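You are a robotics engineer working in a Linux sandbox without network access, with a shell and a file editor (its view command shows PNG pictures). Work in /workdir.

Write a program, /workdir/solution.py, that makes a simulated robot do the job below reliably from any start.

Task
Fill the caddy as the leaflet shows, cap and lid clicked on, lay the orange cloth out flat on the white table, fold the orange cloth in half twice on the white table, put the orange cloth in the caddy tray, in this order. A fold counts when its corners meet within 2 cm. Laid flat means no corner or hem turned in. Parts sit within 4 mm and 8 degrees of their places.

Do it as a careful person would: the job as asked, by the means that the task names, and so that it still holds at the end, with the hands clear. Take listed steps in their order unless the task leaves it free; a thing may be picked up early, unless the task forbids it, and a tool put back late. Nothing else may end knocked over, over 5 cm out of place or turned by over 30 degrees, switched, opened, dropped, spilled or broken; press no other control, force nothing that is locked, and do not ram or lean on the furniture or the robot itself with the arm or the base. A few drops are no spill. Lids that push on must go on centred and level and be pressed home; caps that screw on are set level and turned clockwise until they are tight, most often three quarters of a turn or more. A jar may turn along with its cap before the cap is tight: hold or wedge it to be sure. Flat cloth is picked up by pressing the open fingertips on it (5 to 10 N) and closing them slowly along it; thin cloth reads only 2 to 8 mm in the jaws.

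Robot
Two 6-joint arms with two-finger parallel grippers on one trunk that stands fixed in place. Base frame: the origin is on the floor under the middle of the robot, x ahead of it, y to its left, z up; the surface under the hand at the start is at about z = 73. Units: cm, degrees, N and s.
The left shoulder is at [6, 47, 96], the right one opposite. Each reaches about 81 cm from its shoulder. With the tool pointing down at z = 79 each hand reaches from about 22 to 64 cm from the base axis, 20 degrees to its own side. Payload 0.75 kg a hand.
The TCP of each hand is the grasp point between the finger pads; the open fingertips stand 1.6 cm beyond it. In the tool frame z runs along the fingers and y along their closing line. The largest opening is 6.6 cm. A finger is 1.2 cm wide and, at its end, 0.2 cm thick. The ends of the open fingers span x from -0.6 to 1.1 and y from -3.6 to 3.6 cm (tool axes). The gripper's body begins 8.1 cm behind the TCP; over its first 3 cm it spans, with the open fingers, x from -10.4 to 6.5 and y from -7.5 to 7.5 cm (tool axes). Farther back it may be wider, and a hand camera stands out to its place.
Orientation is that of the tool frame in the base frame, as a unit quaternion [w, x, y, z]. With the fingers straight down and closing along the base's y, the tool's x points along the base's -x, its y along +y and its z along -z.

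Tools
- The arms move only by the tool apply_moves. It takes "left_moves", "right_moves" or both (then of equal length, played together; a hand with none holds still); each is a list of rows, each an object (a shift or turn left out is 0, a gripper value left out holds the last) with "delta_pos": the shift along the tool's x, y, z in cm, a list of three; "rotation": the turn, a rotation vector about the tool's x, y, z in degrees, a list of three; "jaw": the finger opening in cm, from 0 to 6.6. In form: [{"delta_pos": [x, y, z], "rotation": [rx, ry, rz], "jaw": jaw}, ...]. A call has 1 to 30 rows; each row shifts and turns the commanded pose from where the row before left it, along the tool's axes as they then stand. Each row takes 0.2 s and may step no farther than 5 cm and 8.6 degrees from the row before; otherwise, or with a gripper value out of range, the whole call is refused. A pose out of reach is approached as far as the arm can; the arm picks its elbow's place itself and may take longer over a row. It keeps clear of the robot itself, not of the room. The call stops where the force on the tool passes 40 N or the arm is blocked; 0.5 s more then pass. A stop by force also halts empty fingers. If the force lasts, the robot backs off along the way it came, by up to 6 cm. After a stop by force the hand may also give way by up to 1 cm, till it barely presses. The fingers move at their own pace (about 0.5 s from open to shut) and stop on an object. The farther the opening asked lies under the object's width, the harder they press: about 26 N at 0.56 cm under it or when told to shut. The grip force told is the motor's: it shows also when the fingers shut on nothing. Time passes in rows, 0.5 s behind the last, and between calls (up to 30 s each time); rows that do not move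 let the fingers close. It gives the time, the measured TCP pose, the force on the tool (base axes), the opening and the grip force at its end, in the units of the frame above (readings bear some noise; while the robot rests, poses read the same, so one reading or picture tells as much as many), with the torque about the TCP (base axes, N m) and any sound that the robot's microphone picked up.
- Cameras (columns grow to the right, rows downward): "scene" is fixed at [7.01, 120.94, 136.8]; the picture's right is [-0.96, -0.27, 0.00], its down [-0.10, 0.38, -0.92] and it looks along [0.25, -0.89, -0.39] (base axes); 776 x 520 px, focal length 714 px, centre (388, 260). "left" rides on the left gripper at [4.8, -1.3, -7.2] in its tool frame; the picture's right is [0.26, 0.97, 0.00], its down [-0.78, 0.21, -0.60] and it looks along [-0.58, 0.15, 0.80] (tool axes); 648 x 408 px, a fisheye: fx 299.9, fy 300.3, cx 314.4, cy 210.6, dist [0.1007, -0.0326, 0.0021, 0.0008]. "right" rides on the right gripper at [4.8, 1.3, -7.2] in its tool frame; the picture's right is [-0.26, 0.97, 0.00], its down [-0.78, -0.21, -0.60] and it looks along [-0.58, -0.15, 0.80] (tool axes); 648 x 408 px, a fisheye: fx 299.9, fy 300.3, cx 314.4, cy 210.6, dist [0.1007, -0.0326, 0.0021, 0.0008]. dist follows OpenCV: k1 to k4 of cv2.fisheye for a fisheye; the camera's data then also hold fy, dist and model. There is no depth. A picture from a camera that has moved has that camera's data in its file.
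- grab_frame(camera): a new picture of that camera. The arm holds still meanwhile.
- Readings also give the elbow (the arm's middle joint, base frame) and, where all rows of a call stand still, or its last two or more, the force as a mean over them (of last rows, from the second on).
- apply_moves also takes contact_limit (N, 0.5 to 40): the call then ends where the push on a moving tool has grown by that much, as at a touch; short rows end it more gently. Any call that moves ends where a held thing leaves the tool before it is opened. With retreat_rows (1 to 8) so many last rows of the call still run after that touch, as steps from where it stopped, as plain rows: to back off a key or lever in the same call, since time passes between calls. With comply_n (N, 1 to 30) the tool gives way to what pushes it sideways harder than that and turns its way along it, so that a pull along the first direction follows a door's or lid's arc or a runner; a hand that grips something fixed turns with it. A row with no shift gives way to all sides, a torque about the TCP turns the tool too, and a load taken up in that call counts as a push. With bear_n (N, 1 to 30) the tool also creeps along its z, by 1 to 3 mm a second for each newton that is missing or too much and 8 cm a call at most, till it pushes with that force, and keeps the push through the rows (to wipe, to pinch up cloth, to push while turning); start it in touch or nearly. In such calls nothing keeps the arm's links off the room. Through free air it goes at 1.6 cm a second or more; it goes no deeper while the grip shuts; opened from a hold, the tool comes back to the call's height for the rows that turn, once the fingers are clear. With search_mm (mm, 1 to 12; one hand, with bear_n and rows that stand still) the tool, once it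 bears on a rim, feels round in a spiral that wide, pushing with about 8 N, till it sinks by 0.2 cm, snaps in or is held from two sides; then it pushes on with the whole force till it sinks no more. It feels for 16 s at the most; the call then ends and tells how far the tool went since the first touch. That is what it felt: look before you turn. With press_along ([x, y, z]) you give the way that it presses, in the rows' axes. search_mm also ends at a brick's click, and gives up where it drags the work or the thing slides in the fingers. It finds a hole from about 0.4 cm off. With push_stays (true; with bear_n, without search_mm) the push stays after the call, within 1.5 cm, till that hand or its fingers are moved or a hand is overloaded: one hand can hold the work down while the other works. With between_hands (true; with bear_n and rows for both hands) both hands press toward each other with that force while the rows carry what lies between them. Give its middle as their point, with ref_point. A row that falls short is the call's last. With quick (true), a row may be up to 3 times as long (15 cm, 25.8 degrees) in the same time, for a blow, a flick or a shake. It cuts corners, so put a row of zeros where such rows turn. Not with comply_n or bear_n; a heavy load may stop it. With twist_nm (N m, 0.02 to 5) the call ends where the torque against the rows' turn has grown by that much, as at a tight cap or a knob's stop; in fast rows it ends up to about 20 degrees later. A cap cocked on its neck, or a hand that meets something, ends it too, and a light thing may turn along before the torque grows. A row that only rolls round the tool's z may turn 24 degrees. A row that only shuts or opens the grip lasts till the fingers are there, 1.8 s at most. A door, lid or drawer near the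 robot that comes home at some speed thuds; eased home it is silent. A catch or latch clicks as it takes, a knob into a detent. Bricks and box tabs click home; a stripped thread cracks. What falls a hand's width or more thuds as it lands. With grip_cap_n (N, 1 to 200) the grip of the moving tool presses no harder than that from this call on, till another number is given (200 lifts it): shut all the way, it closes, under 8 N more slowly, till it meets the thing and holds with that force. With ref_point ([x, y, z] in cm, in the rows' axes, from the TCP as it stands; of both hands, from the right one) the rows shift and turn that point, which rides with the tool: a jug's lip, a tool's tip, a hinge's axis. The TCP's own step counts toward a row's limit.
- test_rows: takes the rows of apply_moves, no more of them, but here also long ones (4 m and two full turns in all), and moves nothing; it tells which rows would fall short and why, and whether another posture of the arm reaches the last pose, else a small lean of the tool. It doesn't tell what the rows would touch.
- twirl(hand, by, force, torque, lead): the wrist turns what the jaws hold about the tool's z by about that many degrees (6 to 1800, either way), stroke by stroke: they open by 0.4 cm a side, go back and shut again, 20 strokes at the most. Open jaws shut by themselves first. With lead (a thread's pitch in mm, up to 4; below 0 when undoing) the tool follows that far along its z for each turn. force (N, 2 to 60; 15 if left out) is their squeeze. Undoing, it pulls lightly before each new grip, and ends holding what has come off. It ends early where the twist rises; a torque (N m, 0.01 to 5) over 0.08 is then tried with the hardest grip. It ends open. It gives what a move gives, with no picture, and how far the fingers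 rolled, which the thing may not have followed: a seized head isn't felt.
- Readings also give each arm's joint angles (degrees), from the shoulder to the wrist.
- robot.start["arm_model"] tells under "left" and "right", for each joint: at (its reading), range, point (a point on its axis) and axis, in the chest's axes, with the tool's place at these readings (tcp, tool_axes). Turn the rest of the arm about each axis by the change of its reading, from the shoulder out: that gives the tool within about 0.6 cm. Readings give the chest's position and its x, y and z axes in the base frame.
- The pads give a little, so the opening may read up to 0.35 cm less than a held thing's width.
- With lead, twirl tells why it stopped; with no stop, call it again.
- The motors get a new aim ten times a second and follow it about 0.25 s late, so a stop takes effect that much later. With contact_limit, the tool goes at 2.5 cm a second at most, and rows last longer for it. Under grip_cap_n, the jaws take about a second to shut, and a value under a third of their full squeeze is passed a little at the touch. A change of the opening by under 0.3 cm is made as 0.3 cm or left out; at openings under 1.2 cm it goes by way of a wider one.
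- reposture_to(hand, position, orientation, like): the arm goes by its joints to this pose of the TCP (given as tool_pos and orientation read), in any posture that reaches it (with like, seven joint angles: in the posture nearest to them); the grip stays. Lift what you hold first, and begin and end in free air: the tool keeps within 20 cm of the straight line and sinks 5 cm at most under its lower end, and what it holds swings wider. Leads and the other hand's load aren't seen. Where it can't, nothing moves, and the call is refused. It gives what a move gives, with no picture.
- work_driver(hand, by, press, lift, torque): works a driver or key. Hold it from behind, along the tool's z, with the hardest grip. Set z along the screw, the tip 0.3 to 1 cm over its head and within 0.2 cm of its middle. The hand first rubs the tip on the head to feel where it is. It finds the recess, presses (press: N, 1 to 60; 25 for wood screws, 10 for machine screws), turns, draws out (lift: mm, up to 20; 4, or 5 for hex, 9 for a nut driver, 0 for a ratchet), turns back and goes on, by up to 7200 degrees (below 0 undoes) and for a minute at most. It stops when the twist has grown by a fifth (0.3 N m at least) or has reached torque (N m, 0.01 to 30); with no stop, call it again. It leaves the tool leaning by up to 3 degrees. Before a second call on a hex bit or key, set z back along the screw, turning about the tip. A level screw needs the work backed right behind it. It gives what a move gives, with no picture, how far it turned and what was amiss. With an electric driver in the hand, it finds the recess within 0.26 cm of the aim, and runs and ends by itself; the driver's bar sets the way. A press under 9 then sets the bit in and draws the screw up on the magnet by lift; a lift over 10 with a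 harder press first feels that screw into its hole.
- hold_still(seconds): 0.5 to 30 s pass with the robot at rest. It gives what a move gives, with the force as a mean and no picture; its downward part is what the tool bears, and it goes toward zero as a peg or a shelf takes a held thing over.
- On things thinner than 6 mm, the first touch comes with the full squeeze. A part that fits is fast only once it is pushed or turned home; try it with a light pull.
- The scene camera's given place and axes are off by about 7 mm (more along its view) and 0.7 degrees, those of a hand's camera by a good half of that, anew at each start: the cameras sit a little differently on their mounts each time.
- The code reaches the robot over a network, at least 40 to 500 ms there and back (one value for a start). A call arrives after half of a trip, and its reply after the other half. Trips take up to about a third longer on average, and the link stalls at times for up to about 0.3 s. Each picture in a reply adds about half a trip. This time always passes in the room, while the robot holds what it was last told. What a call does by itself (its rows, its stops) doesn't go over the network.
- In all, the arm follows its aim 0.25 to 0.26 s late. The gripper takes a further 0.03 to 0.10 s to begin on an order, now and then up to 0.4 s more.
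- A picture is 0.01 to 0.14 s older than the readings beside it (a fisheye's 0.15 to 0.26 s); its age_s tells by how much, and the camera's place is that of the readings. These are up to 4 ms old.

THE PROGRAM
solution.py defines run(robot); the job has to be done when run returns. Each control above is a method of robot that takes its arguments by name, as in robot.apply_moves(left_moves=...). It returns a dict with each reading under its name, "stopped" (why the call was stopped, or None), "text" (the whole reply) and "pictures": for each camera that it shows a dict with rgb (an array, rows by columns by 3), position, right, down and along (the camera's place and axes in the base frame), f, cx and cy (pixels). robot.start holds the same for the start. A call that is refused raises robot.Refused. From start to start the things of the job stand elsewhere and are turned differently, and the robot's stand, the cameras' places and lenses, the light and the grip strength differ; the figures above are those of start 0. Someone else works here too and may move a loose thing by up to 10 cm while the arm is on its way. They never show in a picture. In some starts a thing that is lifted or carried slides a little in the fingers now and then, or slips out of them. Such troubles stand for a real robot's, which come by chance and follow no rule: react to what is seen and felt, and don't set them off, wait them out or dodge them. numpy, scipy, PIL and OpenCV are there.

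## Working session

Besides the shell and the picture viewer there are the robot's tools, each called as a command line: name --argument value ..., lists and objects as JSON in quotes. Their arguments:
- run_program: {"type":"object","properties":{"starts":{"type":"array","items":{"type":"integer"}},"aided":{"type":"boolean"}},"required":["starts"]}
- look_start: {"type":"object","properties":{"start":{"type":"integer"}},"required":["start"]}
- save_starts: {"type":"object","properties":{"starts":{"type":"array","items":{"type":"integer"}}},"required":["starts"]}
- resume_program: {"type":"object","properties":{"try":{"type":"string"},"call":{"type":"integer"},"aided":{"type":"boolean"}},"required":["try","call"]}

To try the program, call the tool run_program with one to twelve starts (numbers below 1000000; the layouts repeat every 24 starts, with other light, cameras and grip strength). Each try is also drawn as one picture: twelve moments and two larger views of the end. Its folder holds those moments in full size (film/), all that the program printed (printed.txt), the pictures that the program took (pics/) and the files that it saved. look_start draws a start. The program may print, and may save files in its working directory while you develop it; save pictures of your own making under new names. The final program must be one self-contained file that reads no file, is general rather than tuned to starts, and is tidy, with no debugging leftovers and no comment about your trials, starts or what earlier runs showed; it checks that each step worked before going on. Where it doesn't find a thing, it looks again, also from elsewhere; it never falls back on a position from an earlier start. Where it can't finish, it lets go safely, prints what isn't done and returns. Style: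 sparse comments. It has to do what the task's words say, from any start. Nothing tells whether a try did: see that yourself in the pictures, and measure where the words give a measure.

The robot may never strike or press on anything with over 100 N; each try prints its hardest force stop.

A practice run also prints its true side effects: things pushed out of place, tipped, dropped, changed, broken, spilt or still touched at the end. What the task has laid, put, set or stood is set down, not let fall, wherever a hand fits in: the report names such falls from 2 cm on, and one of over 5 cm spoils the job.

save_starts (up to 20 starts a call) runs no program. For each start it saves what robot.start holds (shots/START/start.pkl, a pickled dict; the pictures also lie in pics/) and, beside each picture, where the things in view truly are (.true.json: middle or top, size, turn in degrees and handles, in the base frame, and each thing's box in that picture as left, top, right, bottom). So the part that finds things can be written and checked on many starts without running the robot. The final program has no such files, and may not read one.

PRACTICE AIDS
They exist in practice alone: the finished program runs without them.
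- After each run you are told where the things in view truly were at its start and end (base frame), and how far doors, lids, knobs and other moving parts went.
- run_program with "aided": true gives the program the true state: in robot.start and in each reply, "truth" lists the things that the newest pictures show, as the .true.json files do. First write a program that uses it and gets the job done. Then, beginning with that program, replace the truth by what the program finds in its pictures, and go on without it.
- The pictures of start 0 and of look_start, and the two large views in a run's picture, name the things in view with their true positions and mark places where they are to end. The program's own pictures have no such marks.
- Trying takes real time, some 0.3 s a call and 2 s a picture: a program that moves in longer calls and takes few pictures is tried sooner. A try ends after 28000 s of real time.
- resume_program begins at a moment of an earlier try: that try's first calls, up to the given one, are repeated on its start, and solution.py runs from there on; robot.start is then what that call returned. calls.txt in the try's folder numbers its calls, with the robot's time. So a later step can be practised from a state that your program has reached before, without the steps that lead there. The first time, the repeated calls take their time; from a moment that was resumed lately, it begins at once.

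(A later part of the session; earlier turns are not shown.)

```bash
cd /workdir; grep -h "Error\|Trouble:\|Refused" runs/06[23]_*/notes.txt | sort | uniq -c | cut -c1-160; sed -n '/^    def plan(self, grips/,$p' src/g_cloth.py; sed -n '1,125p' src/e_cell.py
```

```text
      2 <run_path>.Trouble: the lid is out of reach
      1 <run_path>.Trouble: the tin was not found
      1 <run_path>.Trouble: the tin was not found standing
      3 <run_path>.Trouble: time ran out before the cloth lay evenly folded in the tray
      6 <run_path>.Trouble: time ran out before the cloth lay flat
    def plan(self, grips, held=(), attempt=0):
        """Chooses the grips' stances so that the hands also keep clear of each other. Tells whether there are any."""
        balls, options = np.vstack([self.cell.obstacles()] + [hand_balls(grip.arm.now) for grip in held]), []
        for grip in grips:
            options.append(grip.stances(balls, self.front, attempt))
            if not options[-1]:
                return False
        costs = sum(np.ix_(*[[stance.cost for stance in stances] for stances in options]))
        if len(grips) > 1:
            opened = np.array([sunk(hand_balls(stance.q), -3, 0, 3) for stance in options[1]])
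            shut = np.array([hand_balls(stance.shut) for stance in options[1]])
            room = np.array([np.minimum(clearance(stance.q, stance.opening, opened), clearance(stance.shut, 0, shut))
                             for stance in options[0]])
            costs = costs + np.where(room > 0.5, 0.5 * np.maximum(2 - room, 0), math.inf)
        if costs.min() == math.inf:
            return False
        for grip, stances, k in zip(grips, options, np.unravel_index(costs.argmin(), costs.shape)):
            grip.stance = stances[k]
        return True

    def hover(self, grips):
        ways = {}
        for grip in grips:
            over = grip.arm.eased(raised(grip.stance.q, 7))
            ways[grip.arm] = [grip.arm.eased(raised(over, np.clip(grip.arm.aim[2] - over[2], 0, 9))), over]
        self.cell.go(ways, step=4.8, jaw=4.5, rest=1)

    def close(self, grips, attempt):
        """Stands the open fingertips down, presses and shuts them slowly, with all hands at once."""
        cell = self.cell
        poses = {grip.arm: grip.stance.q for grip in grips}
        cell.go({arm: [raised(q, 3.2)] for arm, q in poses.items()}, jaw={grip.arm: grip.stance.opening for grip in grips})
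        cell.creep({arm: raised(q, 0.9) for arm, q in poses.items()}, 0.7, False)
        for grip in grips:
            for tries_left in (2, 1, 0):
                grip.arm.press(grip.FORCE + attempt, rest=4)
                shift = grip.pinned()
                if shift is None or not tries_left:
                    break
                self.note_step('repin', shift, grip.margin_note)
                q = tip_pose(grip.arm.tip + at(shift, 0), grip.stance.q[3], grip.stance.q[4:])
                grip.arm.creep(raised(grip.arm.now, 1.2), 0.7, False)
                grip.arm.creep(raised(q, 1.2), 0.7, False)
                grip.arm.creep(raised(q, 0.2), 0.5, False)
        for _ in range(3):
            shares = np.r_[np.linspace(1, 0, int(max(arm.gap for arm in poses) / 0.45) + 2)[1:], 0, 0]
            stopped = cell.press({grip.arm: grip.shutting(shares, attempt) for grip in grips},
                                 float(np.mean([grip.FORCE for grip in grips])) + attempt)
            if stopped in (None, 'out of reach'):
                break
            for grip in grips:
                grip.arm.press(grip.FORCE - 2, rest=4)
        if stopped:
            cell.play({arm: [{'jaw': 0.0}] * 3 for arm in poses})
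        thick = [grip for grip in grips if grip.arm.gap > 0.42 and grip.layers < 4]
        if thick:
            self.note_step('chew')
        if thick and cell.press({grip.arm: grip.chewing() for grip in thick}, 6):
            cell.play({arm: [{'jaw': 0.0}] * 2 for arm in poses})

    def wipe(self, arm, point, inward):
        grip = Wipe(arm, point, inward)
        if self.plan([grip]):
            start = grip.stance.shut
            arm.go(arm.eased(raised(start, np.clip(arm.aim[2] - start[2], 4, 16))), raised(start, 3.5), step=4.8, jaw=0.6)
            arm.creep(raised(start, 1), 0.7, False)
            arm.press(grip.FORCE, rest=5)
            self.note_step('wipe0', point.round(1), grip.stance.skew, grip.stance.pitch)
            self.cell.press({arm: grip.opening()}, grip.FORCE)
            arm.go(raised(arm.aim, 2), raised(arm.aim, 5), step=2)
        else:
            self.note_step('no wipe')

    def inspect(self, arm, corner, inward, level):
        """Where a corner lies, and how far in from it the top layer is creased or ends."""
        view = arm.viewing(at(corner + 3 * inward, TABLE), 21, math.copysign(45, inward[1]))
        arm.go(raised(arm.aim, max(0, TABLE + 6 - arm.tip[2])), arm.eased(view), step=4.8, jaw=6.6, rest=1)
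        sheet = Sheet([arm.look()], level=level)
        if not sheet.found:
            return corner, SIDE
        seen = sheet.corner_near(corner, 2.5) or sheet.corner_near(corner, 4.5)
        corner = seen.p if seen and abs(seen.angle - 90) < 20 else corner
        self.note_step('landed %s' % arm.side[0], corner.round(1), bool(seen), 'creased', sheet.creased(corner, inward))
        return corner, sheet.creased(corner, inward)

    def groom(self, arm, corner, inward, layers, rounds, smooth=0.6):
        """Strokes the top layer out toward a corner till it lies smooth. Gives how far in it is still creased."""
        self.cell.park(*[other for other in self.cell.arms if other is not arm])
        for k in range(rounds + 1):
            corner, creased = self.inspect(arm, corner, inward, TABLE + 0.1 + 0.12 * layers)
            if k == rounds or creased == SIDE or creased < max(smooth, (0, 1.4, 2, 2)[k]):
                return creased
            way = toward(heading(inward) + (0, 20, -20)[k])
            for back in np.arange(math.ceil(max(0, 1.414 * creased - 3.3) / 3.3), -1, -1) * 3.3:
                self.wipe(arm, corner + back * way, way)

    def take(self, grips):
        """Looks closely and takes hold; a hand that misses tries again. Tells whether all hands hold the cloth."""
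        held, empty = [], grips
        for attempt in range(3):
            self.hover(empty)
            expected = [grip.corner for grip in empty]
            for grip in empty:
                grip.follow(Sheet(*self.views, [grip.arm.look()], level=TABLE + 0.15 * grip.layers), 3.0)
            moved = max(norm(grip.corner - corner) for grip, corner in zip(empty, expected))
            if not self.plan(empty, held, attempt):
                self.note_step('no plan' if attempt or moved > 1.8 else 'old plan', moved)
                if attempt or moved > 1.8:
                    break
            self.close(empty, attempt)
            for grip in empty:
                self.note_grasp(grip, attempt)
            held = [grip for grip in grips if 0.07 < grip.arm.gap < 1.6]
            empty = [grip for grip in grips if grip not in held]
            if not empty:
                return True
            self.cell.go({grip.arm: [raised(grip.arm.aim, 2)] for grip in empty}, jaw=2.0)
        self.let_go(held, vec(0, 0))
        return False

    def holding(self, grips):
        return all(grip.arm.gap > 0.07 for grip in grips)

    def let_go(self, grips, away):
        """Opens a little and draws the fingers back along themselves, then up."""
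        if grips:
            self.cell.play({grip.arm: [{'jaw': float(j), 'delta_pos': [0, 0, -0.002]} for j in np.linspace(1, grip.PARTING, 3)]
                            for grip in grips})
            self.cell.go({grip.arm: [raised(grip.arm.aim + np.r_[at(out * away, 0) - back * axes(grip.arm.aim)[:, 2], 0, 0, 0], up)
                                     for back, out, up in ((1, 0.9, 0), (2.5, 1.5, 0.5), (2.5, 1.5, 4.5))] for grip in grips}, step=1.5)

    def note_grasp(self, *a):
        pass

    def note_step(self, *a):
        pass


# ---------------------------------------------------------------- laying it out

class Spreading(Handling):
    def __init__(self, cell):
        super().__init__(cell)
        self.doubtful, self.hems_only, self.chance = None, False, np.random.default_rng(1)

    def centre_for(self, width):
        """Where along the table a cloth of some width is within both hands' reach and clear of other things."""
        low, high = self.right_end + width / 2 + (6.5 if width < 31 else 9), self.left_end - width / 2 - 4
        return float(np.clip(1, low, high)) if low < high else (low + high) / 2

    def pairs(self, sheet, daring, stuck=False):
        """Grips for both hands to lift the cloth by, the likeliest first."""
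        options, share = [], sheet.area / SIDE ** 2
        for a, b in itertools.permutations(sheet.corners, 2):
            length, line, edge = norm(b.p - a.p), unit(b.p - a.p), sheet.between(a, b)
            stray = np.abs((edge - a.p) @ across(line)).max()
            doubtful = self.doubtful is not None and max(abs(c.p[0] - self.doubtful) for c in (a, b)) < 6
            if share > 0.4 and 16 < length < SIDE + 2.5 and stray < 2.5 and len(edge) * sheet.STEP < 1.3 * length:
                score = (2 + (0.15 if share > 0.62 else 0.04) * min(length - 26, 0) + 0.4 * (a.trueness + b.trueness)
                         - 0.1 * stray - (0.35 if share > 0.62 else 1) * doubtful)
                ends = [(a, line, across(line)), (b, -line, across(line))]
            elif length > 11 and a.index < b.index:
                score = (length / 40 - 0.35 * doubtful
                         + sum(0.2 * np.clip((130 - c.angle) / 40, 0, 1) - 0.06 * min(c.blunt, 2) for c in (a, b)))
                ends = [(c, c.sides[0], across(c.sides[0])) if c.runs[0] > c.runs[1] else (c, c.sides[1], -across(c.sides[1]))
                        for c in (a, b)]
            else:
                continue
            options.append((score + 0.15 * abs(line[1]) + daring * self.chance.normal(), ends))

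        def grip(arm, hems, spin, corner, *ways):
            if hems and (self.hems_only or share > (0.62 if corner.trueness > 0.3 else 0.86)):
                return Hem(arm, sheet, corner.p, *ways, spin)
            return Pinch(arm, sheet, corner.p, *ways, spin, margin=3.0 if stuck and corner.angle > 70 else 0.7)

        choices = [(score + hems * (0.6 if share > 0.9 else 0.01), hems, sorted(ends, key=lambda end: -end[0].p[1]))
                   for score, ends in sorted(options, key=lambda option: -option[0])[:8]
                   for hems in {False, self.hems_only or share > 0.62}]
        for _, hems, ends in sorted(choices, key=lambda choice: -choice[0]):
            for a, b in (ends, ends[::-1]):
                spin = wrap(90 - heading(a[0].p - b[0].p))
                if abs(spin) < 105:
                    yield [grip(arm, hems, spin, *end) for arm, end in zip(self.cell.arms, (a, b))]

    def abreast(self, grips, span, x, z):
        """Poses of both hands that hold the cloth across the table, leaned apart as far as they need to be."""
        y = self.centre_for(span + 3.5)
        return parted({g.arm: g.arm.tip_at(vec(x, y + g.arm.sign * span / 2, TABLE + z), g.hanging_yaw(g.stance.q[3], g.stance.skew))
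                       for g in grips}, 2)

    def carry(self, grips, span, way, step=3.0):
        poses = [self.abreast(grips, span, self.front + x, z) for x, z in way]
        return self.cell.go({grip.arm: [p[grip.arm] for p in poses] for grip in grips}, step) is None and self.holding(grips)

    def lift(self, grips, span):
        """Raises both hands and turns them about their middle till they are abreast."""
        goals, start = self.abreast(grips, span, self.front + 7, 30), (self.left.tip + self.right.tip) / 2
        shift, ways = sum(map(tip_of, goals.values())) / 2 - start, {}
        for grip in grips:
            q, ways[grip.arm] = grip.arm.aim, []
            for share, z in ((0, 8), (0.25, 18), (0.5, 24), (0.75, 28)):
                R = turn([0, 0, share * grip.spin])
                tip = at(start + share * shift + R @ (grip.arm.tip - start), grip.arm.tip[2] + z)
                ways[grip.arm].append(tip_pose(tip, q[3] + share * grip.spin, R[:2, :2] @ q[4:]))
            ways[grip.arm].append(goals[grip.arm])
        self.cell.go(ways)

    def spread(self, grips):
        """Lifts the cloth, draws it taut, and trails it over the table's edge, which wipes it smooth."""
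        span = norm((self.left.tip - self.right.tip)[:2]) - 0.5
        self.lift(grips, span)
        while span < 35 and self.holding(grips):
            wanted = span + 2.2
            self.carry(grips, wanted, [(7, 30)])
            span = min(wanted, norm(self.left.tip - self.right.tip) + 0.5)
            if wanted - span > 0.7:
                span -= 1.1
                break
        self.note_step('taut', span)
        end = np.interp(span, (28, 32), (SIDE - 0.6, 22))
        if self.holding(grips) and self.carry(grips, span, [(-4, 30), (-4, 30), (-4, 30), (-4, 13)], 2.5):
            self.note_step('hang')
            if self.carry(grips, span, [(8, 10), (end - 8, 5.5), (end - 2.5, 2)]):
                span += 1.5
            self.carry(grips, span, [(end, 0.8)], 1.5)
            self.note_step('laid')
        else:
            self.carry(grips, span, [(4, 28), (end - 4, 1)])
        self.doubtful, self.middle = self.front + end, vec(self.front + 16, self.centre_for(span + 3.5))
        self.let_go(grips, vec(1, 0))

    def shake_out(self, sheet):
        """Lifts the cloth by one corner and trails it across the middle of the table."""
        corners = sorted(sheet.corners, key=lambda c: c.angle + 15 * self.chance.normal())
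        grips = [(Hem if self.hems_only else Pinch)(arm, sheet, c.p, c.sides[0], across(c.sides[0]))
                 for c in corners for arm in sorted(self.cell.arms, key=lambda arm: -arm.sign * c.p[1])]
        grip = next((grip for grip in grips if self.plan([grip])), None)
        if grip is None:
            return False
        arm, y = grip.arm, self.centre_for(26)
        self.cell.park(*[other for other in self.cell.arms if other is not arm])
        if not self.take([grip]):
            return False
        way = [arm.tip_at(vec(self.front + x, y + arm.sign * side, TABLE + z))
               for x, side, z in ((16, -13, 38), (16, -12, 31), (14, 0, 17), (13, 8, 4), (13, 9, 0.6))]
        arm.go(raised(arm.aim, 8), raised(arm.aim, 22), *way)
        self.let_go([grip], vec(0, arm.sign))
        self.doubtful, self.middle = None, vec(self.front + 15, y)
        return True

    def is_flat(self, sheet, slack=0.0):
        corners, stray = sheet.quad()
        if stray > 1.5 + slack or sheet.area < (0.96 - 0.05 * slack) * SIDE ** 2:
            return False
        sides, diagonals = (np.linalg.norm(corners - np.roll(corners, k, 0), axis=1) for k in (1, 2))
        return (sides.min() > SIDE - 1.9 - slack and (sides + np.roll(sides, 2)).min() > 2 * SIDE - 3.4 - slack
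                and diagonals.min() > 1.414 * SIDE - 2.4 - slack
                and corners[:, 0].min() > self.front - 1.2)

    def tidied(self, sheet):
        """A cloth that lies nearly flat, with its corners stroked out."""
        if sheet.quad()[1] > 3 or sheet.area < 0.88 * SIDE ** 2:
            return sheet
        near_right, near_left, far_right, far_left = box_of(sheet)
        for arm, corner in ((self.left, far_left), (self.left, near_left), (self.right, near_right), (self.right, far_right)):
            self.groom(arm, corner, unit(sheet.middle - corner), 1, 2)
        return self.survey()

    def lay_flat(self, ready):
        """Lifts and lays the cloth till it lies flat and ready(sheet) gives something, which is returned."""
        areas, misses = [], 0
        for lift in itertools.count():
            sheet = self.tidied(self.survey())
            areas.append(sheet.area / SIDE ** 2)
            result = self.is_flat(sheet, min(1.3, 0.3 + 0.5 * sum(area > 0.9 for area in areas[:-1]))) and ready(sheet)
            if result:
                return result
            if self.cell.time_used() > 0.85:
                raise Trouble('time ran out before the cloth lay flat')
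            if misses > 9:
                raise Trouble('the cloth could not be taken up')
            stuck = len(areas) > 2 and 0.42 < min(areas[-3:]) and max(areas[-3:]) < 0.56
            grips = next((pair for pair in self.pairs(sheet, min(0.03 * lift, 0.3), stuck) if self.plan(pair)), None)
            if grips and self.take(grips):
                self.spread(grips)
                areas, misses = [] if stuck else areas, 0
            elif (not grips or misses > 3) and self.shake_out(sheet):
                misses = 0
            else:
                misses += 1
            self.hems_only = misses % 2 == 1


# ---------------------------------------------------------------- the work place

BENCH = (16.5, 83.0)  # front edge and top of the robot's own stand


class Cell(Rig):
    """The arms, and the caddy by which their readings are corrected."""

    def __init__(self, robot):
        super().__init__(robot)
        self.caddy, self.parts, self.fixtures, self.begun = None, make_parts(), [], time.monotonic()
        self.views = [arm.placed(View(robot.start['pictures'][arm.side])) for arm in self.arms]

    def time_used(self):
        return (time.monotonic() - self.begun) / TIME_ALLOWED

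    def home(self, arm):
        return pose(arm.shoulder + vec(25, -3 * arm.sign, 4), 0)

    def park(self, *arms):
        ways = {arm: [raised(arm.aim, max(0, 92 - arm.aim[2])), self.home(arm)]
                for arm in arms if norm(arm.aim - self.home(arm)) > 3}
        if ways:
            self.go(ways, step=4.8)

    def look_from(self, arm, q, jaw=6.6):
        """A picture from high up, with the other arm out of the way."""
        self.park(*[other for other in self.arms if other is not arm and abs(other.now[1] - q[1]) < 45])
        arm.fly(raised(arm.aim, max(0, 92 - arm.aim[2])), arm.eased(q), jaw=jaw)
        return arm.look()

    def facing(self, arm, p, target):
        """A pose at p that has the target in the open part of the picture."""
        yaw = arm.azimuth(p) + np.clip(wrap(heading(target - p) - arm.azimuth(p)), -150, 150)
        lean = math.degrees(math.atan2(norm((target - p)[:2]) + 4.8, p[2] + 7.2 - target[2])) - 20
        return pose(p, yaw, np.clip(lean, -15, 45) * toward(yaw))

    def adjust(self, views):
        """Fits the caddy's place and the offsets of all joints to views that were each placed by the caddy."""
        caddy, rows = self.caddy, views[0].grey.shape[0]
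        usual = [np.linalg.inv(arm.levers(arm.shoulder + vec(42, 0, -8), attitude(0))) for arm in self.arms]

        def place(x):
            caddy.origin, caddy.R = at(x, TABLE), turn([0, 0, x[2]])
            errors = x[3:].reshape(-1, 6)
            for arm, to_joints, error in zip(self.arms, usual, errors):
                arm.offsets = to_joints @ error
            for view, error in zip(views, errors[2:]):
                view.arm.reckon(view, error)

        def edges(x):
            place(x)
            kept, signs = zip(*map(caddy.edges_seen, views))

            def image(x):
                place(x)
                return np.concatenate([view.pixels(caddy.world(caddy.pairs[keep])) + (0, k * rows)
                                       for k, (view, keep) in enumerate(zip(views, kept))])

            return np.concatenate(signs), image

        x = np.r_[caddy.origin[:2], caddy.yaw, np.zeros(12), np.ravel([view.arm.error_in(view) for view in views])]
        yaw, doubt = (0, 0.5) if len(views) > 2 and abs(caddy.yaw) < 6 else (caddy.yaw, 20)  # nearly square is taken as square
        prior = (np.r_[x[:2], yaw, 0 * x[3:]],
                 np.r_[9, 9, doubt, ([0.2] * 3 + [2] * 3) * 2, ([0.1] * 3 + [0.15] * 3) * len(views)])
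        x, share, _ = fit_edges(np.vstack([view.grey for view in views]), edges, x, prior, (3, 5, 4, 3, 2, 2), 5)
        place(x)
        self.fit_note = share, x
        return share > 0.7 and np.abs(x[15:]).max() < 0.6

    def sight(self, view, used):
        """Adds a view to those that the calibration rests on, if it shows the caddy."""
        caddy = self.caddy or Caddy.guess(view)
        share, count = caddy.locate(view.arm.reckon(view), 1.5 if used and view.arm is self.left else 3, 3.5, 8)
        if share > 0.65 and count > 80:
            self.caddy = caddy
            used.append(view)
            return self.adjust(used)
        return False

    def calibrate(self):
        for y in (-25, -40, -12):
            self.caddy, used = None, []
            if y != -25 or not self.sight(self.views[1], used):
                self.views.append(self.look_from(self.right, pose(vec(32, y, 108), 0)))
                if not self.sight(self.views[-1], used):
                    continue
            middle, good = self.caddy.world([2, 0, 0]), []
            for arm, p in ((self.right, middle + vec(-17, -11, 31)), (self.right, middle + vec(-8, 0, 21)),
                           (self.right, middle + vec(-17, 19, 29)), (self.left, vec(30, max(middle[1] + 22, -8), 102))):
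                self.views.append(self.look_from(arm, self.facing(arm, p, middle)))
                good.append(self.sight(self.views[-1], used))
            if good[-1] and len(used) > 3:
                for view in self.views:
                    view.arm.reckon(view)
                return
        raise Trouble('the cameras could not be set by the caddy')

    def set_caddy(self, caddy):
        self.caddy = caddy
        for part in self.parts:
            if part.placed:
                part.base = caddy.place_of(part, part.seat)

    def find_caddy(self, arm, hold=None):
        """Looks for the caddy from high up, wherever it stands now."""
        middle = self.caddy.world([2, 0, 0])
        for offset in ((-15, 0, 31), (-15, 12, 33), (-15, -12, 33)):
            view = self.look_from(arm, self.facing(arm, middle + offset, middle), None if hold else 6.6)
            if hold:
                hold.part.hide(view, *hold.world())
            seen = Caddy.guess(view).seen_in(view, 3, 2.5, 8)
            if seen and seen.share > 0.55:
                return self.set_caddy(Caddy(seen.origin, seen.yaw))
        raise Trouble('the caddy was not found')

    def free_table(self, views):
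        """Front, back, right and left bound of the bare table beside the caddy. What lies beyond is kept clear of."""
        right = self.caddy.world([(x, Caddy.HALF, 0) for x in (-Caddy.HALF, Caddy.END)])[:, 1].max()
        xs, ys = np.arange(19, 80, 0.25), np.arange(right + 2, 45, 0.5)
        grid = np.dstack([*np.meshgrid(xs, ys, indexing='ij'), np.full((len(xs), len(ys)), TABLE)])
        steps, green, printed = [], False, False
        for view in views:
```

```bash
cd /workdir; cat > tmp/bx.py <<'E'
import sys,re,glob
rows=[]
for f in sorted(glob.glob('runs/06[23]_start*/notes.txt')):
    d=None
    for l in open(f):
        if 'SURVEY' in l:
            m=re.findall(r'\[([^\]]*)\]',l); d=[float(x) for x in m[1].split()] if len(m)>1 else None
        elif ' box ' in l and d:
            w=l.split(); rows.append((d[-1]<10, d[-1] if d[-1]<10 else d[1], float(w[2]),float(w[4]),float(w[6]),f[5:17])); d=None
for q in (0,1):
    print('quarter' if q else 'strip')
    print('; '.join('%.1f: %.1f %.1f %.3f'%r[1:5] for r in sorted(rows) if r[0]==q and r[1]<4.2))
E
python tmp/bx.py; grep -n "class Part" -A32 src/c_models.py | grep -n "lid\|cap'\|grip\|opening" | head; sed -n 215,318p src/d_arm.py
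```

```text
strip
0.6: 28.3 13.8 0.976; 0.6: 28.3 13.8 0.973; 0.6: 28.7 13.8 0.977; 0.6: 28.8 13.9 0.961; 0.7: 27.9 13.6 0.982; 0.7: 28.1 13.6 0.983; 0.8: 28.5 13.8 0.983; 0.8: 28.6 13.6 0.952; 0.8: 28.7 13.8 0.980; 0.8: 29.0 13.8 0.942; 0.9: 27.6 13.4 0.973; 0.9: 27.8 13.4 0.970; 0.9: 28.0 13.5 0.937; 0.9: 28.1 13.4 0.938; 1.0: 28.2 13.6 0.973; 1.0: 28.3 13.7 0.967; 1.2: 28.6 13.5 0.946; 1.2: 28.6 13.5 0.940; 1.5: 27.9 13.7 0.981; 1.5: 28.2 13.8 0.975; 1.5: 28.5 13.7 0.959; 1.5: 28.8 13.7 0.953; 1.7: 28.1 13.7 0.968; 1.7: 28.2 13.7 0.971; 1.7: 28.7 13.7 0.960; 1.7: 28.7 13.6 0.965; 1.9: 28.1 13.7 0.984; 1.9: 28.7 13.8 0.938; 1.9: 28.7 13.6 0.966; 1.9: 28.9 13.8 0.939; 2.0: 28.1 13.5 0.985; 2.0: 28.5 13.6 0.964; 2.1: 28.0 13.7 0.937; 2.1: 28.2 13.7 0.933; 2.2: 28.0 14.0 0.901; 2.3: 27.4 13.8 0.953; 2.3: 27.5 13.9 0.943; 2.4: 28.1 14.0 0.881; 2.5: 20.7 16.1 0.712; 2.5: 27.9 13.4 0.985; 2.5: 28.0 13.5 0.982; 2.5: 28.6 13.7 0.967; 2.5: 28.7 13.8 0.962; 2.6: 27.5 13.6 0.948; 2.6: 28.2 13.7 0.901; 2.6: 28.4 14.5 0.932; 2.7: 27.3 13.7 0.948; 2.8: 28.1 13.8 0.890; 2.9: 29.0 13.8 0.903; 3.3: 27.6 13.5 0.933; 3.4: 27.5 14.0 0.899
quarter
0.8: 14.5 14.3 0.978; 0.8: 14.8 14.3 0.971; 1.3: 14.7 14.2 0.967; 1.3: 15.2 14.4 0.918; 1.5: 13.8 13.8 0.958; 1.5: 14.0 13.8 0.948; 1.5: 14.0 13.8 0.951; 1.5: 14.5 14.2 0.957; 1.5: 14.7 14.1 0.946; 1.5: 15.3 14.3 0.891; 1.5: 15.5 14.3 0.882; 1.5: 16.1 14.6 0.873; 1.6: 14.0 13.9 0.982; 1.6: 14.0 13.9 0.980; 1.6: 14.9 13.8 0.964; 1.6: 15.2 13.8 0.928; 1.7: 14.7 14.1 0.944; 2.0: 14.2 14.2 0.942; 2.0: 15.1 14.0 0.933; 2.0: 15.8 15.2 0.877; 2.1: 14.0 14.0 0.980; 2.1: 14.4 13.8 0.947; 2.2: 14.2 14.1 0.975; 2.3: 15.2 14.2 0.890; 2.4: 14.2 14.0 0.976; 2.4: 14.4 13.9 0.929; 2.4: 14.9 13.9 0.937; 2.4: 15.1 14.8 0.956; 2.4: 15.2 14.0 0.930; 2.5: 14.4 14.1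 0.942; 2.5: 14.8 13.9 0.920; 2.5: 15.1 13.9 0.913; 2.5: 15.4 13.9 0.972; 2.6: 14.4 14.2 0.972; 2.6: 14.4 14.2 0.964; 2.6: 14.5 14.1 0.946; 2.6: 14.7 14.2 0.927; 2.6: 14.8 14.5 0.969; 2.6: 14.8 14.1 0.970; 2.6: 15.9 14.4 0.931; 2.7: 13.9 13.9 0.979; 2.7: 14.2 13.8 0.970; 2.7: 14.7 14.4 0.945; 2.7: 14.7 14.1 0.938; 3.0: 15.3 13.9 0.912; 3.1: 14.4 14.1 0.945; 3.2: 14.5 14.0 0.905; 3.2: 14.6 14.2 0.942; 3.2: 15.1 15.0 0.859; 3.2: 15.2 13.8 0.922; 3.3: 14.1 14.1 0.967; 3.3: 14.6 14.2 0.954; 3.3: 14.8 14.5 0.885; 3.3: 14.9 13.7 0.909; 3.6: 14.8 13.2 0.916; 3.6: 16.8 14.1 0.896; 3.8: 15.3 13.8 0.894; 4.1: 15.5 13.7 0.910; 4.1: 17.6 17.1 0.836
4:226-    def __init__(self, name, radius, height, grip, bands, socket, entry, seat, foot=0.0, hidden=0.0):
5:227-        """grip: the fingertips' height on it; entry and seat: its height as it enters its place, and in it."""
6:228-        self.name, self.radius, self.height, self.grip, self.bands = name, radius, height, grip, bands
8:230-        self.opening = min(6.6, 2 * radius + 2.6)
12:234-        return [(colour, r, max(low, hidden), high, solid) for colour, r, low, high, solid in self.bands]
27:249-        _, r, low, high, solid = band
        return self.rig.creep({self: q}, step, free)

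    def settle(self, q, within, tries=3):
        for _ in range(tries):
            self.creep(q, max(0.3, norm(q[:3] - self.now[:3]) / 4))
            miss = tip_of(q) - self.tip
            if norm(miss[:2]) < within and abs(miss[2]) < 0.25:
                return

    def note_settle(self, *a):
        pass

    def jaw(self, opening, **options):
        return self.go(self.aim, jaw=opening, **options)

    def press(self, force, rest, **options):
        return self.rig.press({self: [{}] * rest}, force, **options)

    def unload(self):
        """Ends a push: the stop at a touch makes the robot take the measured pose as its command."""
        self.rig.play({self: [{'delta_pos': (-0.3 * UP @ self.command[1]).tolist()}] * 8}, contact_limit=0.5)
        self.sync()

    def look(self):
        return self.placed(View(self.rig.robot.grab_frame(camera=self.side)['pictures'][self.side]))

    def placed(self, view):
        if self.mount.share < 0.85 and self.gap > 6:
            self.mount.measure(view, self.gap)
        view.arm, view.reading, view.whole = self, self.reading, view.clear
        view.clear = view.clear & ~self.mount.fingers(view, self.gap)
        return self.reckon(view)

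    def reckon(self, view, error=np.zeros(6)):
        """Sets a view's pose by the readings that it was taken at."""
        p, R = self.true(*view.reading)
        R = turn(error[3:]) @ R
        view.R, view.p = R @ self.mount.R, p + error[:3] + R @ self.mount.p
        return view

    def error_in(self, view):
        """By how much the readings miss a view that was placed by the caddy."""
        R = view.R @ self.mount.R.T
        return np.r_[view.p - R @ self.mount.p - view.reading[0], turn_of(R @ view.reading[1].T)]


def in_steps(paths, cm, degrees):
    fine = {arm: path[:1] for arm, path in paths.items()}
    for goals in list(zip(*paths.values()))[1:]:
        spans = [goal - fine[arm][-1] for arm, goal in zip(paths, goals)]
        n = max(1, *(math.ceil(max(norm(s[:3]) / cm, norm(s[3:]) / degrees)) for s in spans))
        for arm, span in zip(paths, spans):
            fine[arm] += [fine[arm][-1] + span * k / n for k in range(1, n + 1)]
    return fine


class Rig:
    def __init__(self, robot):
        self.robot = robot
        self.left, self.right = Arm(self, 'left'), Arm(self, 'right')
        self.arms = (self.left, self.right)
        self.heard, self.clicked = '', False

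    def go(self, ways, step=4.0, jaw=None, rest=0, **options):
        """Moves hands through equally many poses, in time with each other. Gives why it stopped, or None."""
        paths = in_steps({arm: [arm.aim, *way] for arm, way in ways.items()}, step, 7.0)
        steps = [parted(dict(zip(paths, poses)), 0) for poses in list(zip(*paths.values()))[1:]]
        paths = in_steps({arm: [arm.aim] + [arm.eased(poses[arm], 0.5) for poses in steps] for arm in ways}, 4.9, 8.2)
        jaws = jaw if isinstance(jaw, dict) else dict.fromkeys(ways, jaw)
        return self.play({arm: arm.rows(path[1:] + [path[-1]] * rest, jaws[arm]) for arm, path in paths.items()}, **options)

    def press(self, rows, force, **options):
        """Plays rows while the hands bear down with a force."""
        along = unit(sum(-axes(arm.aim)[2] for arm in rows))
        stopped = self.play(rows, bear_n=force, press_along=along.tolist(), **options)
        for arm in () if stopped else rows:
            p, R = arm.command
            arm.command = p + R @ along * ((arm.reading[0] - p) @ R @ along + 0.2 + force / 15), R
        return stopped

    def creep(self, goals, step, free=True):
        """A short, slow and exact move. free: nothing is touched on the way."""
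        before = {arm: arm.reading for arm in goals}
        stopped = self.go({arm: arm.led(arm.now, q) for arm, q in goals.items()}, step=step)
        for arm, q in goals.items():
            if free and not stopped:
                arm.learn_sag(before[arm])
            arm.note_settle(tip_of(q) - arm.tip)
        return stopped

    def play(self, rows, **options):
        self.heard = ''
        for k in range(0, max(map(len, rows.values())), 30):
            reply = self.robot.apply_moves(**{arm.side + '_moves': r[k:k + 30] for arm, r in rows.items()}, **options)
            self.heard += reply['text']
            self.clicked |= any(word in str(reply.get('heard')) for word in ('snap', 'click'))
            stopped = reply['stopped'] or ('out of reach' if 'out of reach' in reply['text'] else None)
            for arm in self.arms:
                arm.read(reply)
                if arm in rows and stopped:
                    arm.sync()
            if stopped:
                return stopped
        return None
```

```bash
cd /workdir; cp -r src src_bak21; python tmp/at.py 062 | grep -o "STOW.*" | cut -c1-100; grep -n "def read" -A14 src/d_arm.py; sed -n 125,155p src/e_cell.py; grep -n "def make_parts" -A14 src/c_models.py; sed -n '/def find_lying/,/^def \|^class /p' src/c_models.py | head -50; cat tmp/mock.py | head -70
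```

```text
STOW box15.3/14.9/.86
STOW box15.0/14.8/.88
STOW box14.4/14.1/.94
STOW box15.3/13.7/.98
STOW box14.3/13.6/.96
68:    def read(self, reply):
69-        w, x, y, z = reply[self.side + '_orientation']
70-        self.reading = vec(*reply[self.side + '_tool_pos']), Rotation.from_quat([x, y, z, w]).as_matrix()
71-        self.gap, self.force = reply[self.side + '_finger_gap'], vec(*reply[self.side + '_force'])
72-
73-    def sync(self):
74-        self.command = self.reading
75-
76-    def bound_drift(self):
77-        """In free air the command lies no farther from the reading than load and friction can hold the arm."""
78-        lag = self.joints_to(*self.command)
79-        excess = self.levers(*self.reading) @ (lag - np.clip(lag, self.SAG - self.PLAY - 0.9, self.SAG + self.PLAY + 0.9))
80-        self.command = self.command[0] - excess[:3], turn(-excess[3:]) @ self.command[1]
81-        self.sag = np.clip(np.clip(self.SAG, lag - self.PLAY, lag + self.PLAY), -1.1, 1.1)
82-
        for view in views:
            px = view.pixels(grid)
            hue, saturation, value = np.moveaxis(sample(view.hsv, px, cv2.INTER_NEAREST), -1, 0)
            seen = ndimage.binary_erosion(view.sees(px), iterations=3, border_value=1)
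            plain = seen & ~ndimage.binary_dilation(saturation > 0.3, iterations=6)
            shade = np.log(sample(view.rgb, px) + 10)
            steps.append(np.where(plain, np.abs(np.roll(shade, 2, 0) - np.roll(shade, -2, 0)).max(-1), np.nan))
            green = green | seen & (np.abs(hue - 75) < 30) & (saturation > 0.3)
            printed = printed | plain & (value < 0.7 * ndimage.maximum_filter(value, (7, 1)))
        step = np.ma.median(np.ma.masked_invalid(np.hstack(steps)[3:80]), 1).filled(0)
        lines = (step == ndimage.maximum_filter1d(step, 9)) & (step >= 0.5 * (step.max() + np.median(step)))
        self.room_note = step
        front = xs[3:80][lines].max() + 1.2
        back = grid[printed & (grid[..., 0] > front + 36), 0].min(initial=80) - 3
        labels, _ = ndimage.label(ndimage.binary_opening(green, iterations=2) & (grid[..., 0] < back) & (grid[..., 0] > front))
        large = (labels > 0) & (np.bincount(labels.ravel())[labels] > 200) & (grid[..., 1] > right + 20)
        left = grid[large, 1].min(initial=45)
        self.fixtures += [(back + 1 + z / 2, y, TABLE + z, 1) for y in np.arange(right - 20, 40, 2) for z in range(0, 27, 2)]
        self.fixtures += [(x, left + 2 + z / 2, TABLE + z, 2) for x in np.arange(front + 12, back, 2) for z in range(0, 8, 2)]
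        return front, back, right, left

    def obstacles(self, but=None):
        """What a hand may run into, as balls."""
        caddy, edge = self.caddy, Caddy.HALF - 0.2
        balls = [(BENCH[0] - 2, y, BENCH[1] - 2, 4.5) for y in range(-60, 60, 2)]
        balls += [(*caddy.world([*p, 1.7]), 0.5) for u in np.linspace(-edge, edge, 20) for e in (-edge, edge)
                  for p in ((u, e), (e, u))]
        balls += [(*caddy.world([x + r * math.cos(a), y + r * math.sin(a), top - 0.4]), 0.4)
                  for x, y, _, r, top in Caddy.SOCKETS.values() for a in np.arange(0, 6.2, 0.5)]
        balls += [ball for part in self.parts if part is not but and part.base is not None for ball in part.balls()]
        return np.array(balls + self.fixtures)
372:def make_parts():
373-    """The parts in the leaflet's order."""
374-    return [Part('tin', 2.15, 3.7, 1.9, [('yellow', 1.94, 3.7, 3.7, True), ('purple', 2.29, 1.3, 2.95, False)], 'tin', 1.7, 0.55),
375-            Part('lid', 2.4, 1.3, 0.35, [('purple', 2.4, 0.0, 1.3, True)], 'tin', 4.25, 3.45),
376-            Part('brush', 0.65, 11.0, 4.6, [('red', 0.68, 0.1, 6.97, False)], 'brush', 3.6, 0.55, foot=0.6, hidden=1.8),
377-            Part('spray', 1.55, 9.6, 4.4, [('blue', 1.67, 3.78, 6.9, False)], 'spray', 3.6, 0.55),
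378-            Part('cap', 1.5, 3.0, 0.9, [('blue', 1.5, 0.0, 3.0, True)], 'spray', 10.15, 7.9)]
    def find_lying(self, views, allowed):
        """The middle of the part's last band and its axis, either way round, if it lies on its side; else None."""
        band, best = self.bands[-1], (0.5, None)
        colour, r, half = band[0], band[1], (band[2] + band[3]) / 2
        for view in views:
            mask = view.mask(colour) & view.clear

            def overlap(base, axis):
                both, either = self.match(view, mask, base, axis, band)
                return both / (either + 40)

            for middle in filter(allowed, view.on_level(blobs(mask, 7), TABLE + r)):
                axis = max((at(toward(a), 0) for a in range(0, 180, 15)), key=lambda axis: overlap(middle - half * axis, axis))
                base, axis, share = self.fit(view, middle - half * axis, axis, [0.8, 0.8, 0.1, 0.1, 0.1, 12], bands=[band])
                note('   lying', middle, base + half * axis, heading(axis), overlap(base, axis), share)
                best = max(best, (overlap(base, axis) * (0.4 + share), (base + half * axis, axis)), key=lambda option: option[0])
        return best[1]


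def make_parts():
from dev import *
import time
class Mock:
    class Refused(Exception): pass
    def __init__(s):
        s.start=pickle.load(open('shots/3/start.pkl','rb')); s.r={k:v for k,v in s.start.items() if k.startswith(('left_','right_'))}; s.n=0; s.worst={}; s.label=''; s.rows=0
    def apply_moves(s,**kw):
        tr={}
        for side in ('left','right'):
            p=vec(*s.r[side+'_tool_pos']); w,x,y,z=s.r[side+'_orientation']; R=Rotation.from_quat([x,y,z,w]).as_matrix(); arm=getattr(s.cell,side)
            for row in kw.get(side+'_moves',[]):
                assert norm(row.get('delta_pos',[0]))<=5 and norm(row.get('rotation',[0]))<=8.6
                p=p+R@np.array(row.get('delta_pos',[0,0,0.])); R=R@turn(row.get('rotation',[0,0,0.]))
                tr.setdefault(side,[]).append(arm.as_pose(p,R))
                if 'jaw' in row: assert 0<=row['jaw']<=6.6; s.r[side+'_finger_gap']=max(0.18,row['jaw'])
                if 'bear_n' not in kw:
                    q=arm.as_pose(p,R); o=s.worst.setdefault(s.label,[9,9,0,9]); o[0]=min(o[0],arm.spare(q)); o[1]=min(o[1],clearance(q,s.r[side+'_finger_gap'],s.balls)); o[2]=max(o[2],norm(q[4:]))
                    if clearance(q,s.r[side+'_finger_gap'],s.balls)<-1: print('      NEAR',s.label,s.n,side,q.round(),sys._getframe(2).f_code.co_name,sys._getframe(3).f_code.co_name)
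                    if arm.spare(q)<-0.3: print('      REACH',s.label,s.n,side,q.round(),round(arm.spare(q),1))
            if 'bear_n' in kw and side+'_moves' in kw: p[2]+=73-tip_of(arm.as_pose(p,R))[2]; arm.command=(p,R)
            s.r[side+'_tool_pos']=p.tolist(); s.r[side+'_orientation']=np.roll(Rotation.from_matrix(R).as_quat(),1).tolist()
        o=s.worst.setdefault(s.label,[9,9,0,9]); k=max(map(len,tr.values()))
        for a,b in zip(*[tr.get(a.side,[a.now]*k) for a in s.cell.arms]): 
            m=clearance(a,1,hand_balls(b)); o[3]=min(o[3],m)
            if m<0 and len(sys.argv)>2: print('      HIT',s.label,s.n,a.round(),b.round(),round(m,1))
        s.n+=1; s.rows+=max(len(kw.get(k,[])) for k in ('left_moves','right_moves')); return dict(s.r,text='',stopped=None)
POLY=[None]
def fake(view,points):
    m=np.zeros(points.shape[:2],np.uint8); cv2.fillPoly(m,[np.int32((POLY[0]-Sheet.LOW)[:,::-1]/Sheet.CELL*16)],1,8,4); return np.float32(m)
Sheet.cloth_in=staticmethod(fake); Arm.look=lambda s:None; Arm.SAG=np.zeros(6); Arm.PLAY=np.zeros(6); Cell.find_caddy=lambda *a:None; _d=Sheet.depth; Sheet.depth=lambda s,p:-5 if sys._getframe(2).f_code.co_name=='turn_over' and np.ndim(p)==1 else _d(s,p)
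CR=[0]
def creased(s,c,i): CR[0]+=1; return 2.5*(CR[0]%2)
Sheet.creased=creased
def rect(x0,x1,y0,y1): return np.array([(x0,y0),(x1,y0),(x1,y1),(x0,y1)],float)
def setup(tx,ty):
    rb=Mock(); c=Cell(rb); rb.cell=c; c.caddy=Caddy((tx,ty),0)
    for p in c.parts: p.placed=True
    c.set_caddy(c.caddy); front=tx-20.5; back=front+37; left=min(45,ty+68)
    c.fixtures += [(back + 1 + z / 2, y, TABLE + z, 1) for y in np.arange(ty-10, 40, 2) for z in range(0, 27, 2)]
    c.fixtures += [(x, left + 2 + z / 2, TABLE + z, 2) for x in np.arange(front + 12, back, 2) for z in range(0, 8, 2)]+[(tx-15,ty+4,74,2.2)]
    rb.balls=c.obstacles(); w=Folding(c); w.front,w.right_end,w.left_end=front,ty+9.5,left; c.park(*c.arms)
    return rb,c,w
def d(g): return '%s%s y%d s%d p%d'%(type(g).__name__[0],g.arm.side[0],g.stance.q[3],g.stance.skew,g.stance.pitch)
if __name__=='__main__':
  for tx,ty in ((45.3,-20),(45.3,-40),(50.3,-30)):
    rb,c,w=setup(tx,ty); w.COMB=ty!=-40; f=w.front; y=w.centre_for(27); t0=time.time(); print('tray',tx,ty,'y',y)
    G=[]; Handling.note_grasp=lambda s,g,a:G.append(d(g))
    yy=w.centre_for(38)
    for name,poly in (('tri',np.array([(f+24,yy+18.5),(f+24,yy-18.5),(f+5,yy)])),('square',rect(f+2.5,f+29.5,y-13.5,y+13.5)),('side tuck',rect(f+2.5,f+29.5,y-9,y+13.5)),('side tuck r',rect(f+2.5,f+29.5,y-13.5,y+9)))[:int(sys.argv[1])]:
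        POLY[0]=poly; rb.label='survey'; S=w.survey(); w.doubtful=f+27; rb.label=name
        g=next((p for p in w.pairs(S,0) if w.plan(p)),None)
        if g is None: print('  ',name,'NO PLAN'); continue
        w.take(g); real=w.holding
        span=norm(g[0].corner-g[1].corner)-3.4; w.holding=lambda gs:norm(c.left.tip-c.right.tip)<span+0.3 or sys._getframe(1).f_code.co_name!='spread' or sys._getframe(1).f_lineno>L0
        import inspect; src,l0=inspect.getsourcelines(Spreading.spread); L0=l0+5
        w.spread(g); w.holding=real; print('  ',name,G,[x.corner.round() for x in g],round(g[0].spin)); G.clear()
    n=f+1.6; Folding.note_step=lambda s,l,*a: print("      ",l,*a) if l=="no wipe" else None; pass
    POLY[0]=rect(n,n+27,y-13.5,y+13.5); rb.label='survey'; S=w.survey(); rb.label='fold1'; w.tidied=lambda s:s; print('   flat',w.is_flat(S),w.first_fold(),G); G.clear()
    POLY[0]=rect(n,n+13.2,y-13.5,y+13.5); rb.label='slide'
    sl=w.slide; LB=[0]
    def slide(start,goal):
        lab=rb.label; rb.label='slide'; sl(start,goal); POLY[0]=POLY[0]-POLY[0].mean(0)+goal; rb.label='fold2' if lab=='slide' else lab; print('    slide',goal)
    w.slide=slide
    w.folded=lambda *a:True
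    def lb(h): LB[0]+=1; return LB[0]<2
    w.left_behind=lb
    print('   ',w.second_fold(),G); G.clear(); m=POLY[0].mean(0); POLY[0]=rect(m[0]-6.7,m[0]+6.7,m[1],m[1]+13.5)
    rb.label='stow'; w.in_tray=lambda:w.survey(); print('   ',w.put_away(),G)
    print('   ',{k:np.round(v,1).tolist() for k,v in rb.worst.items()},rb.rows,round(time.time()-t0))
```

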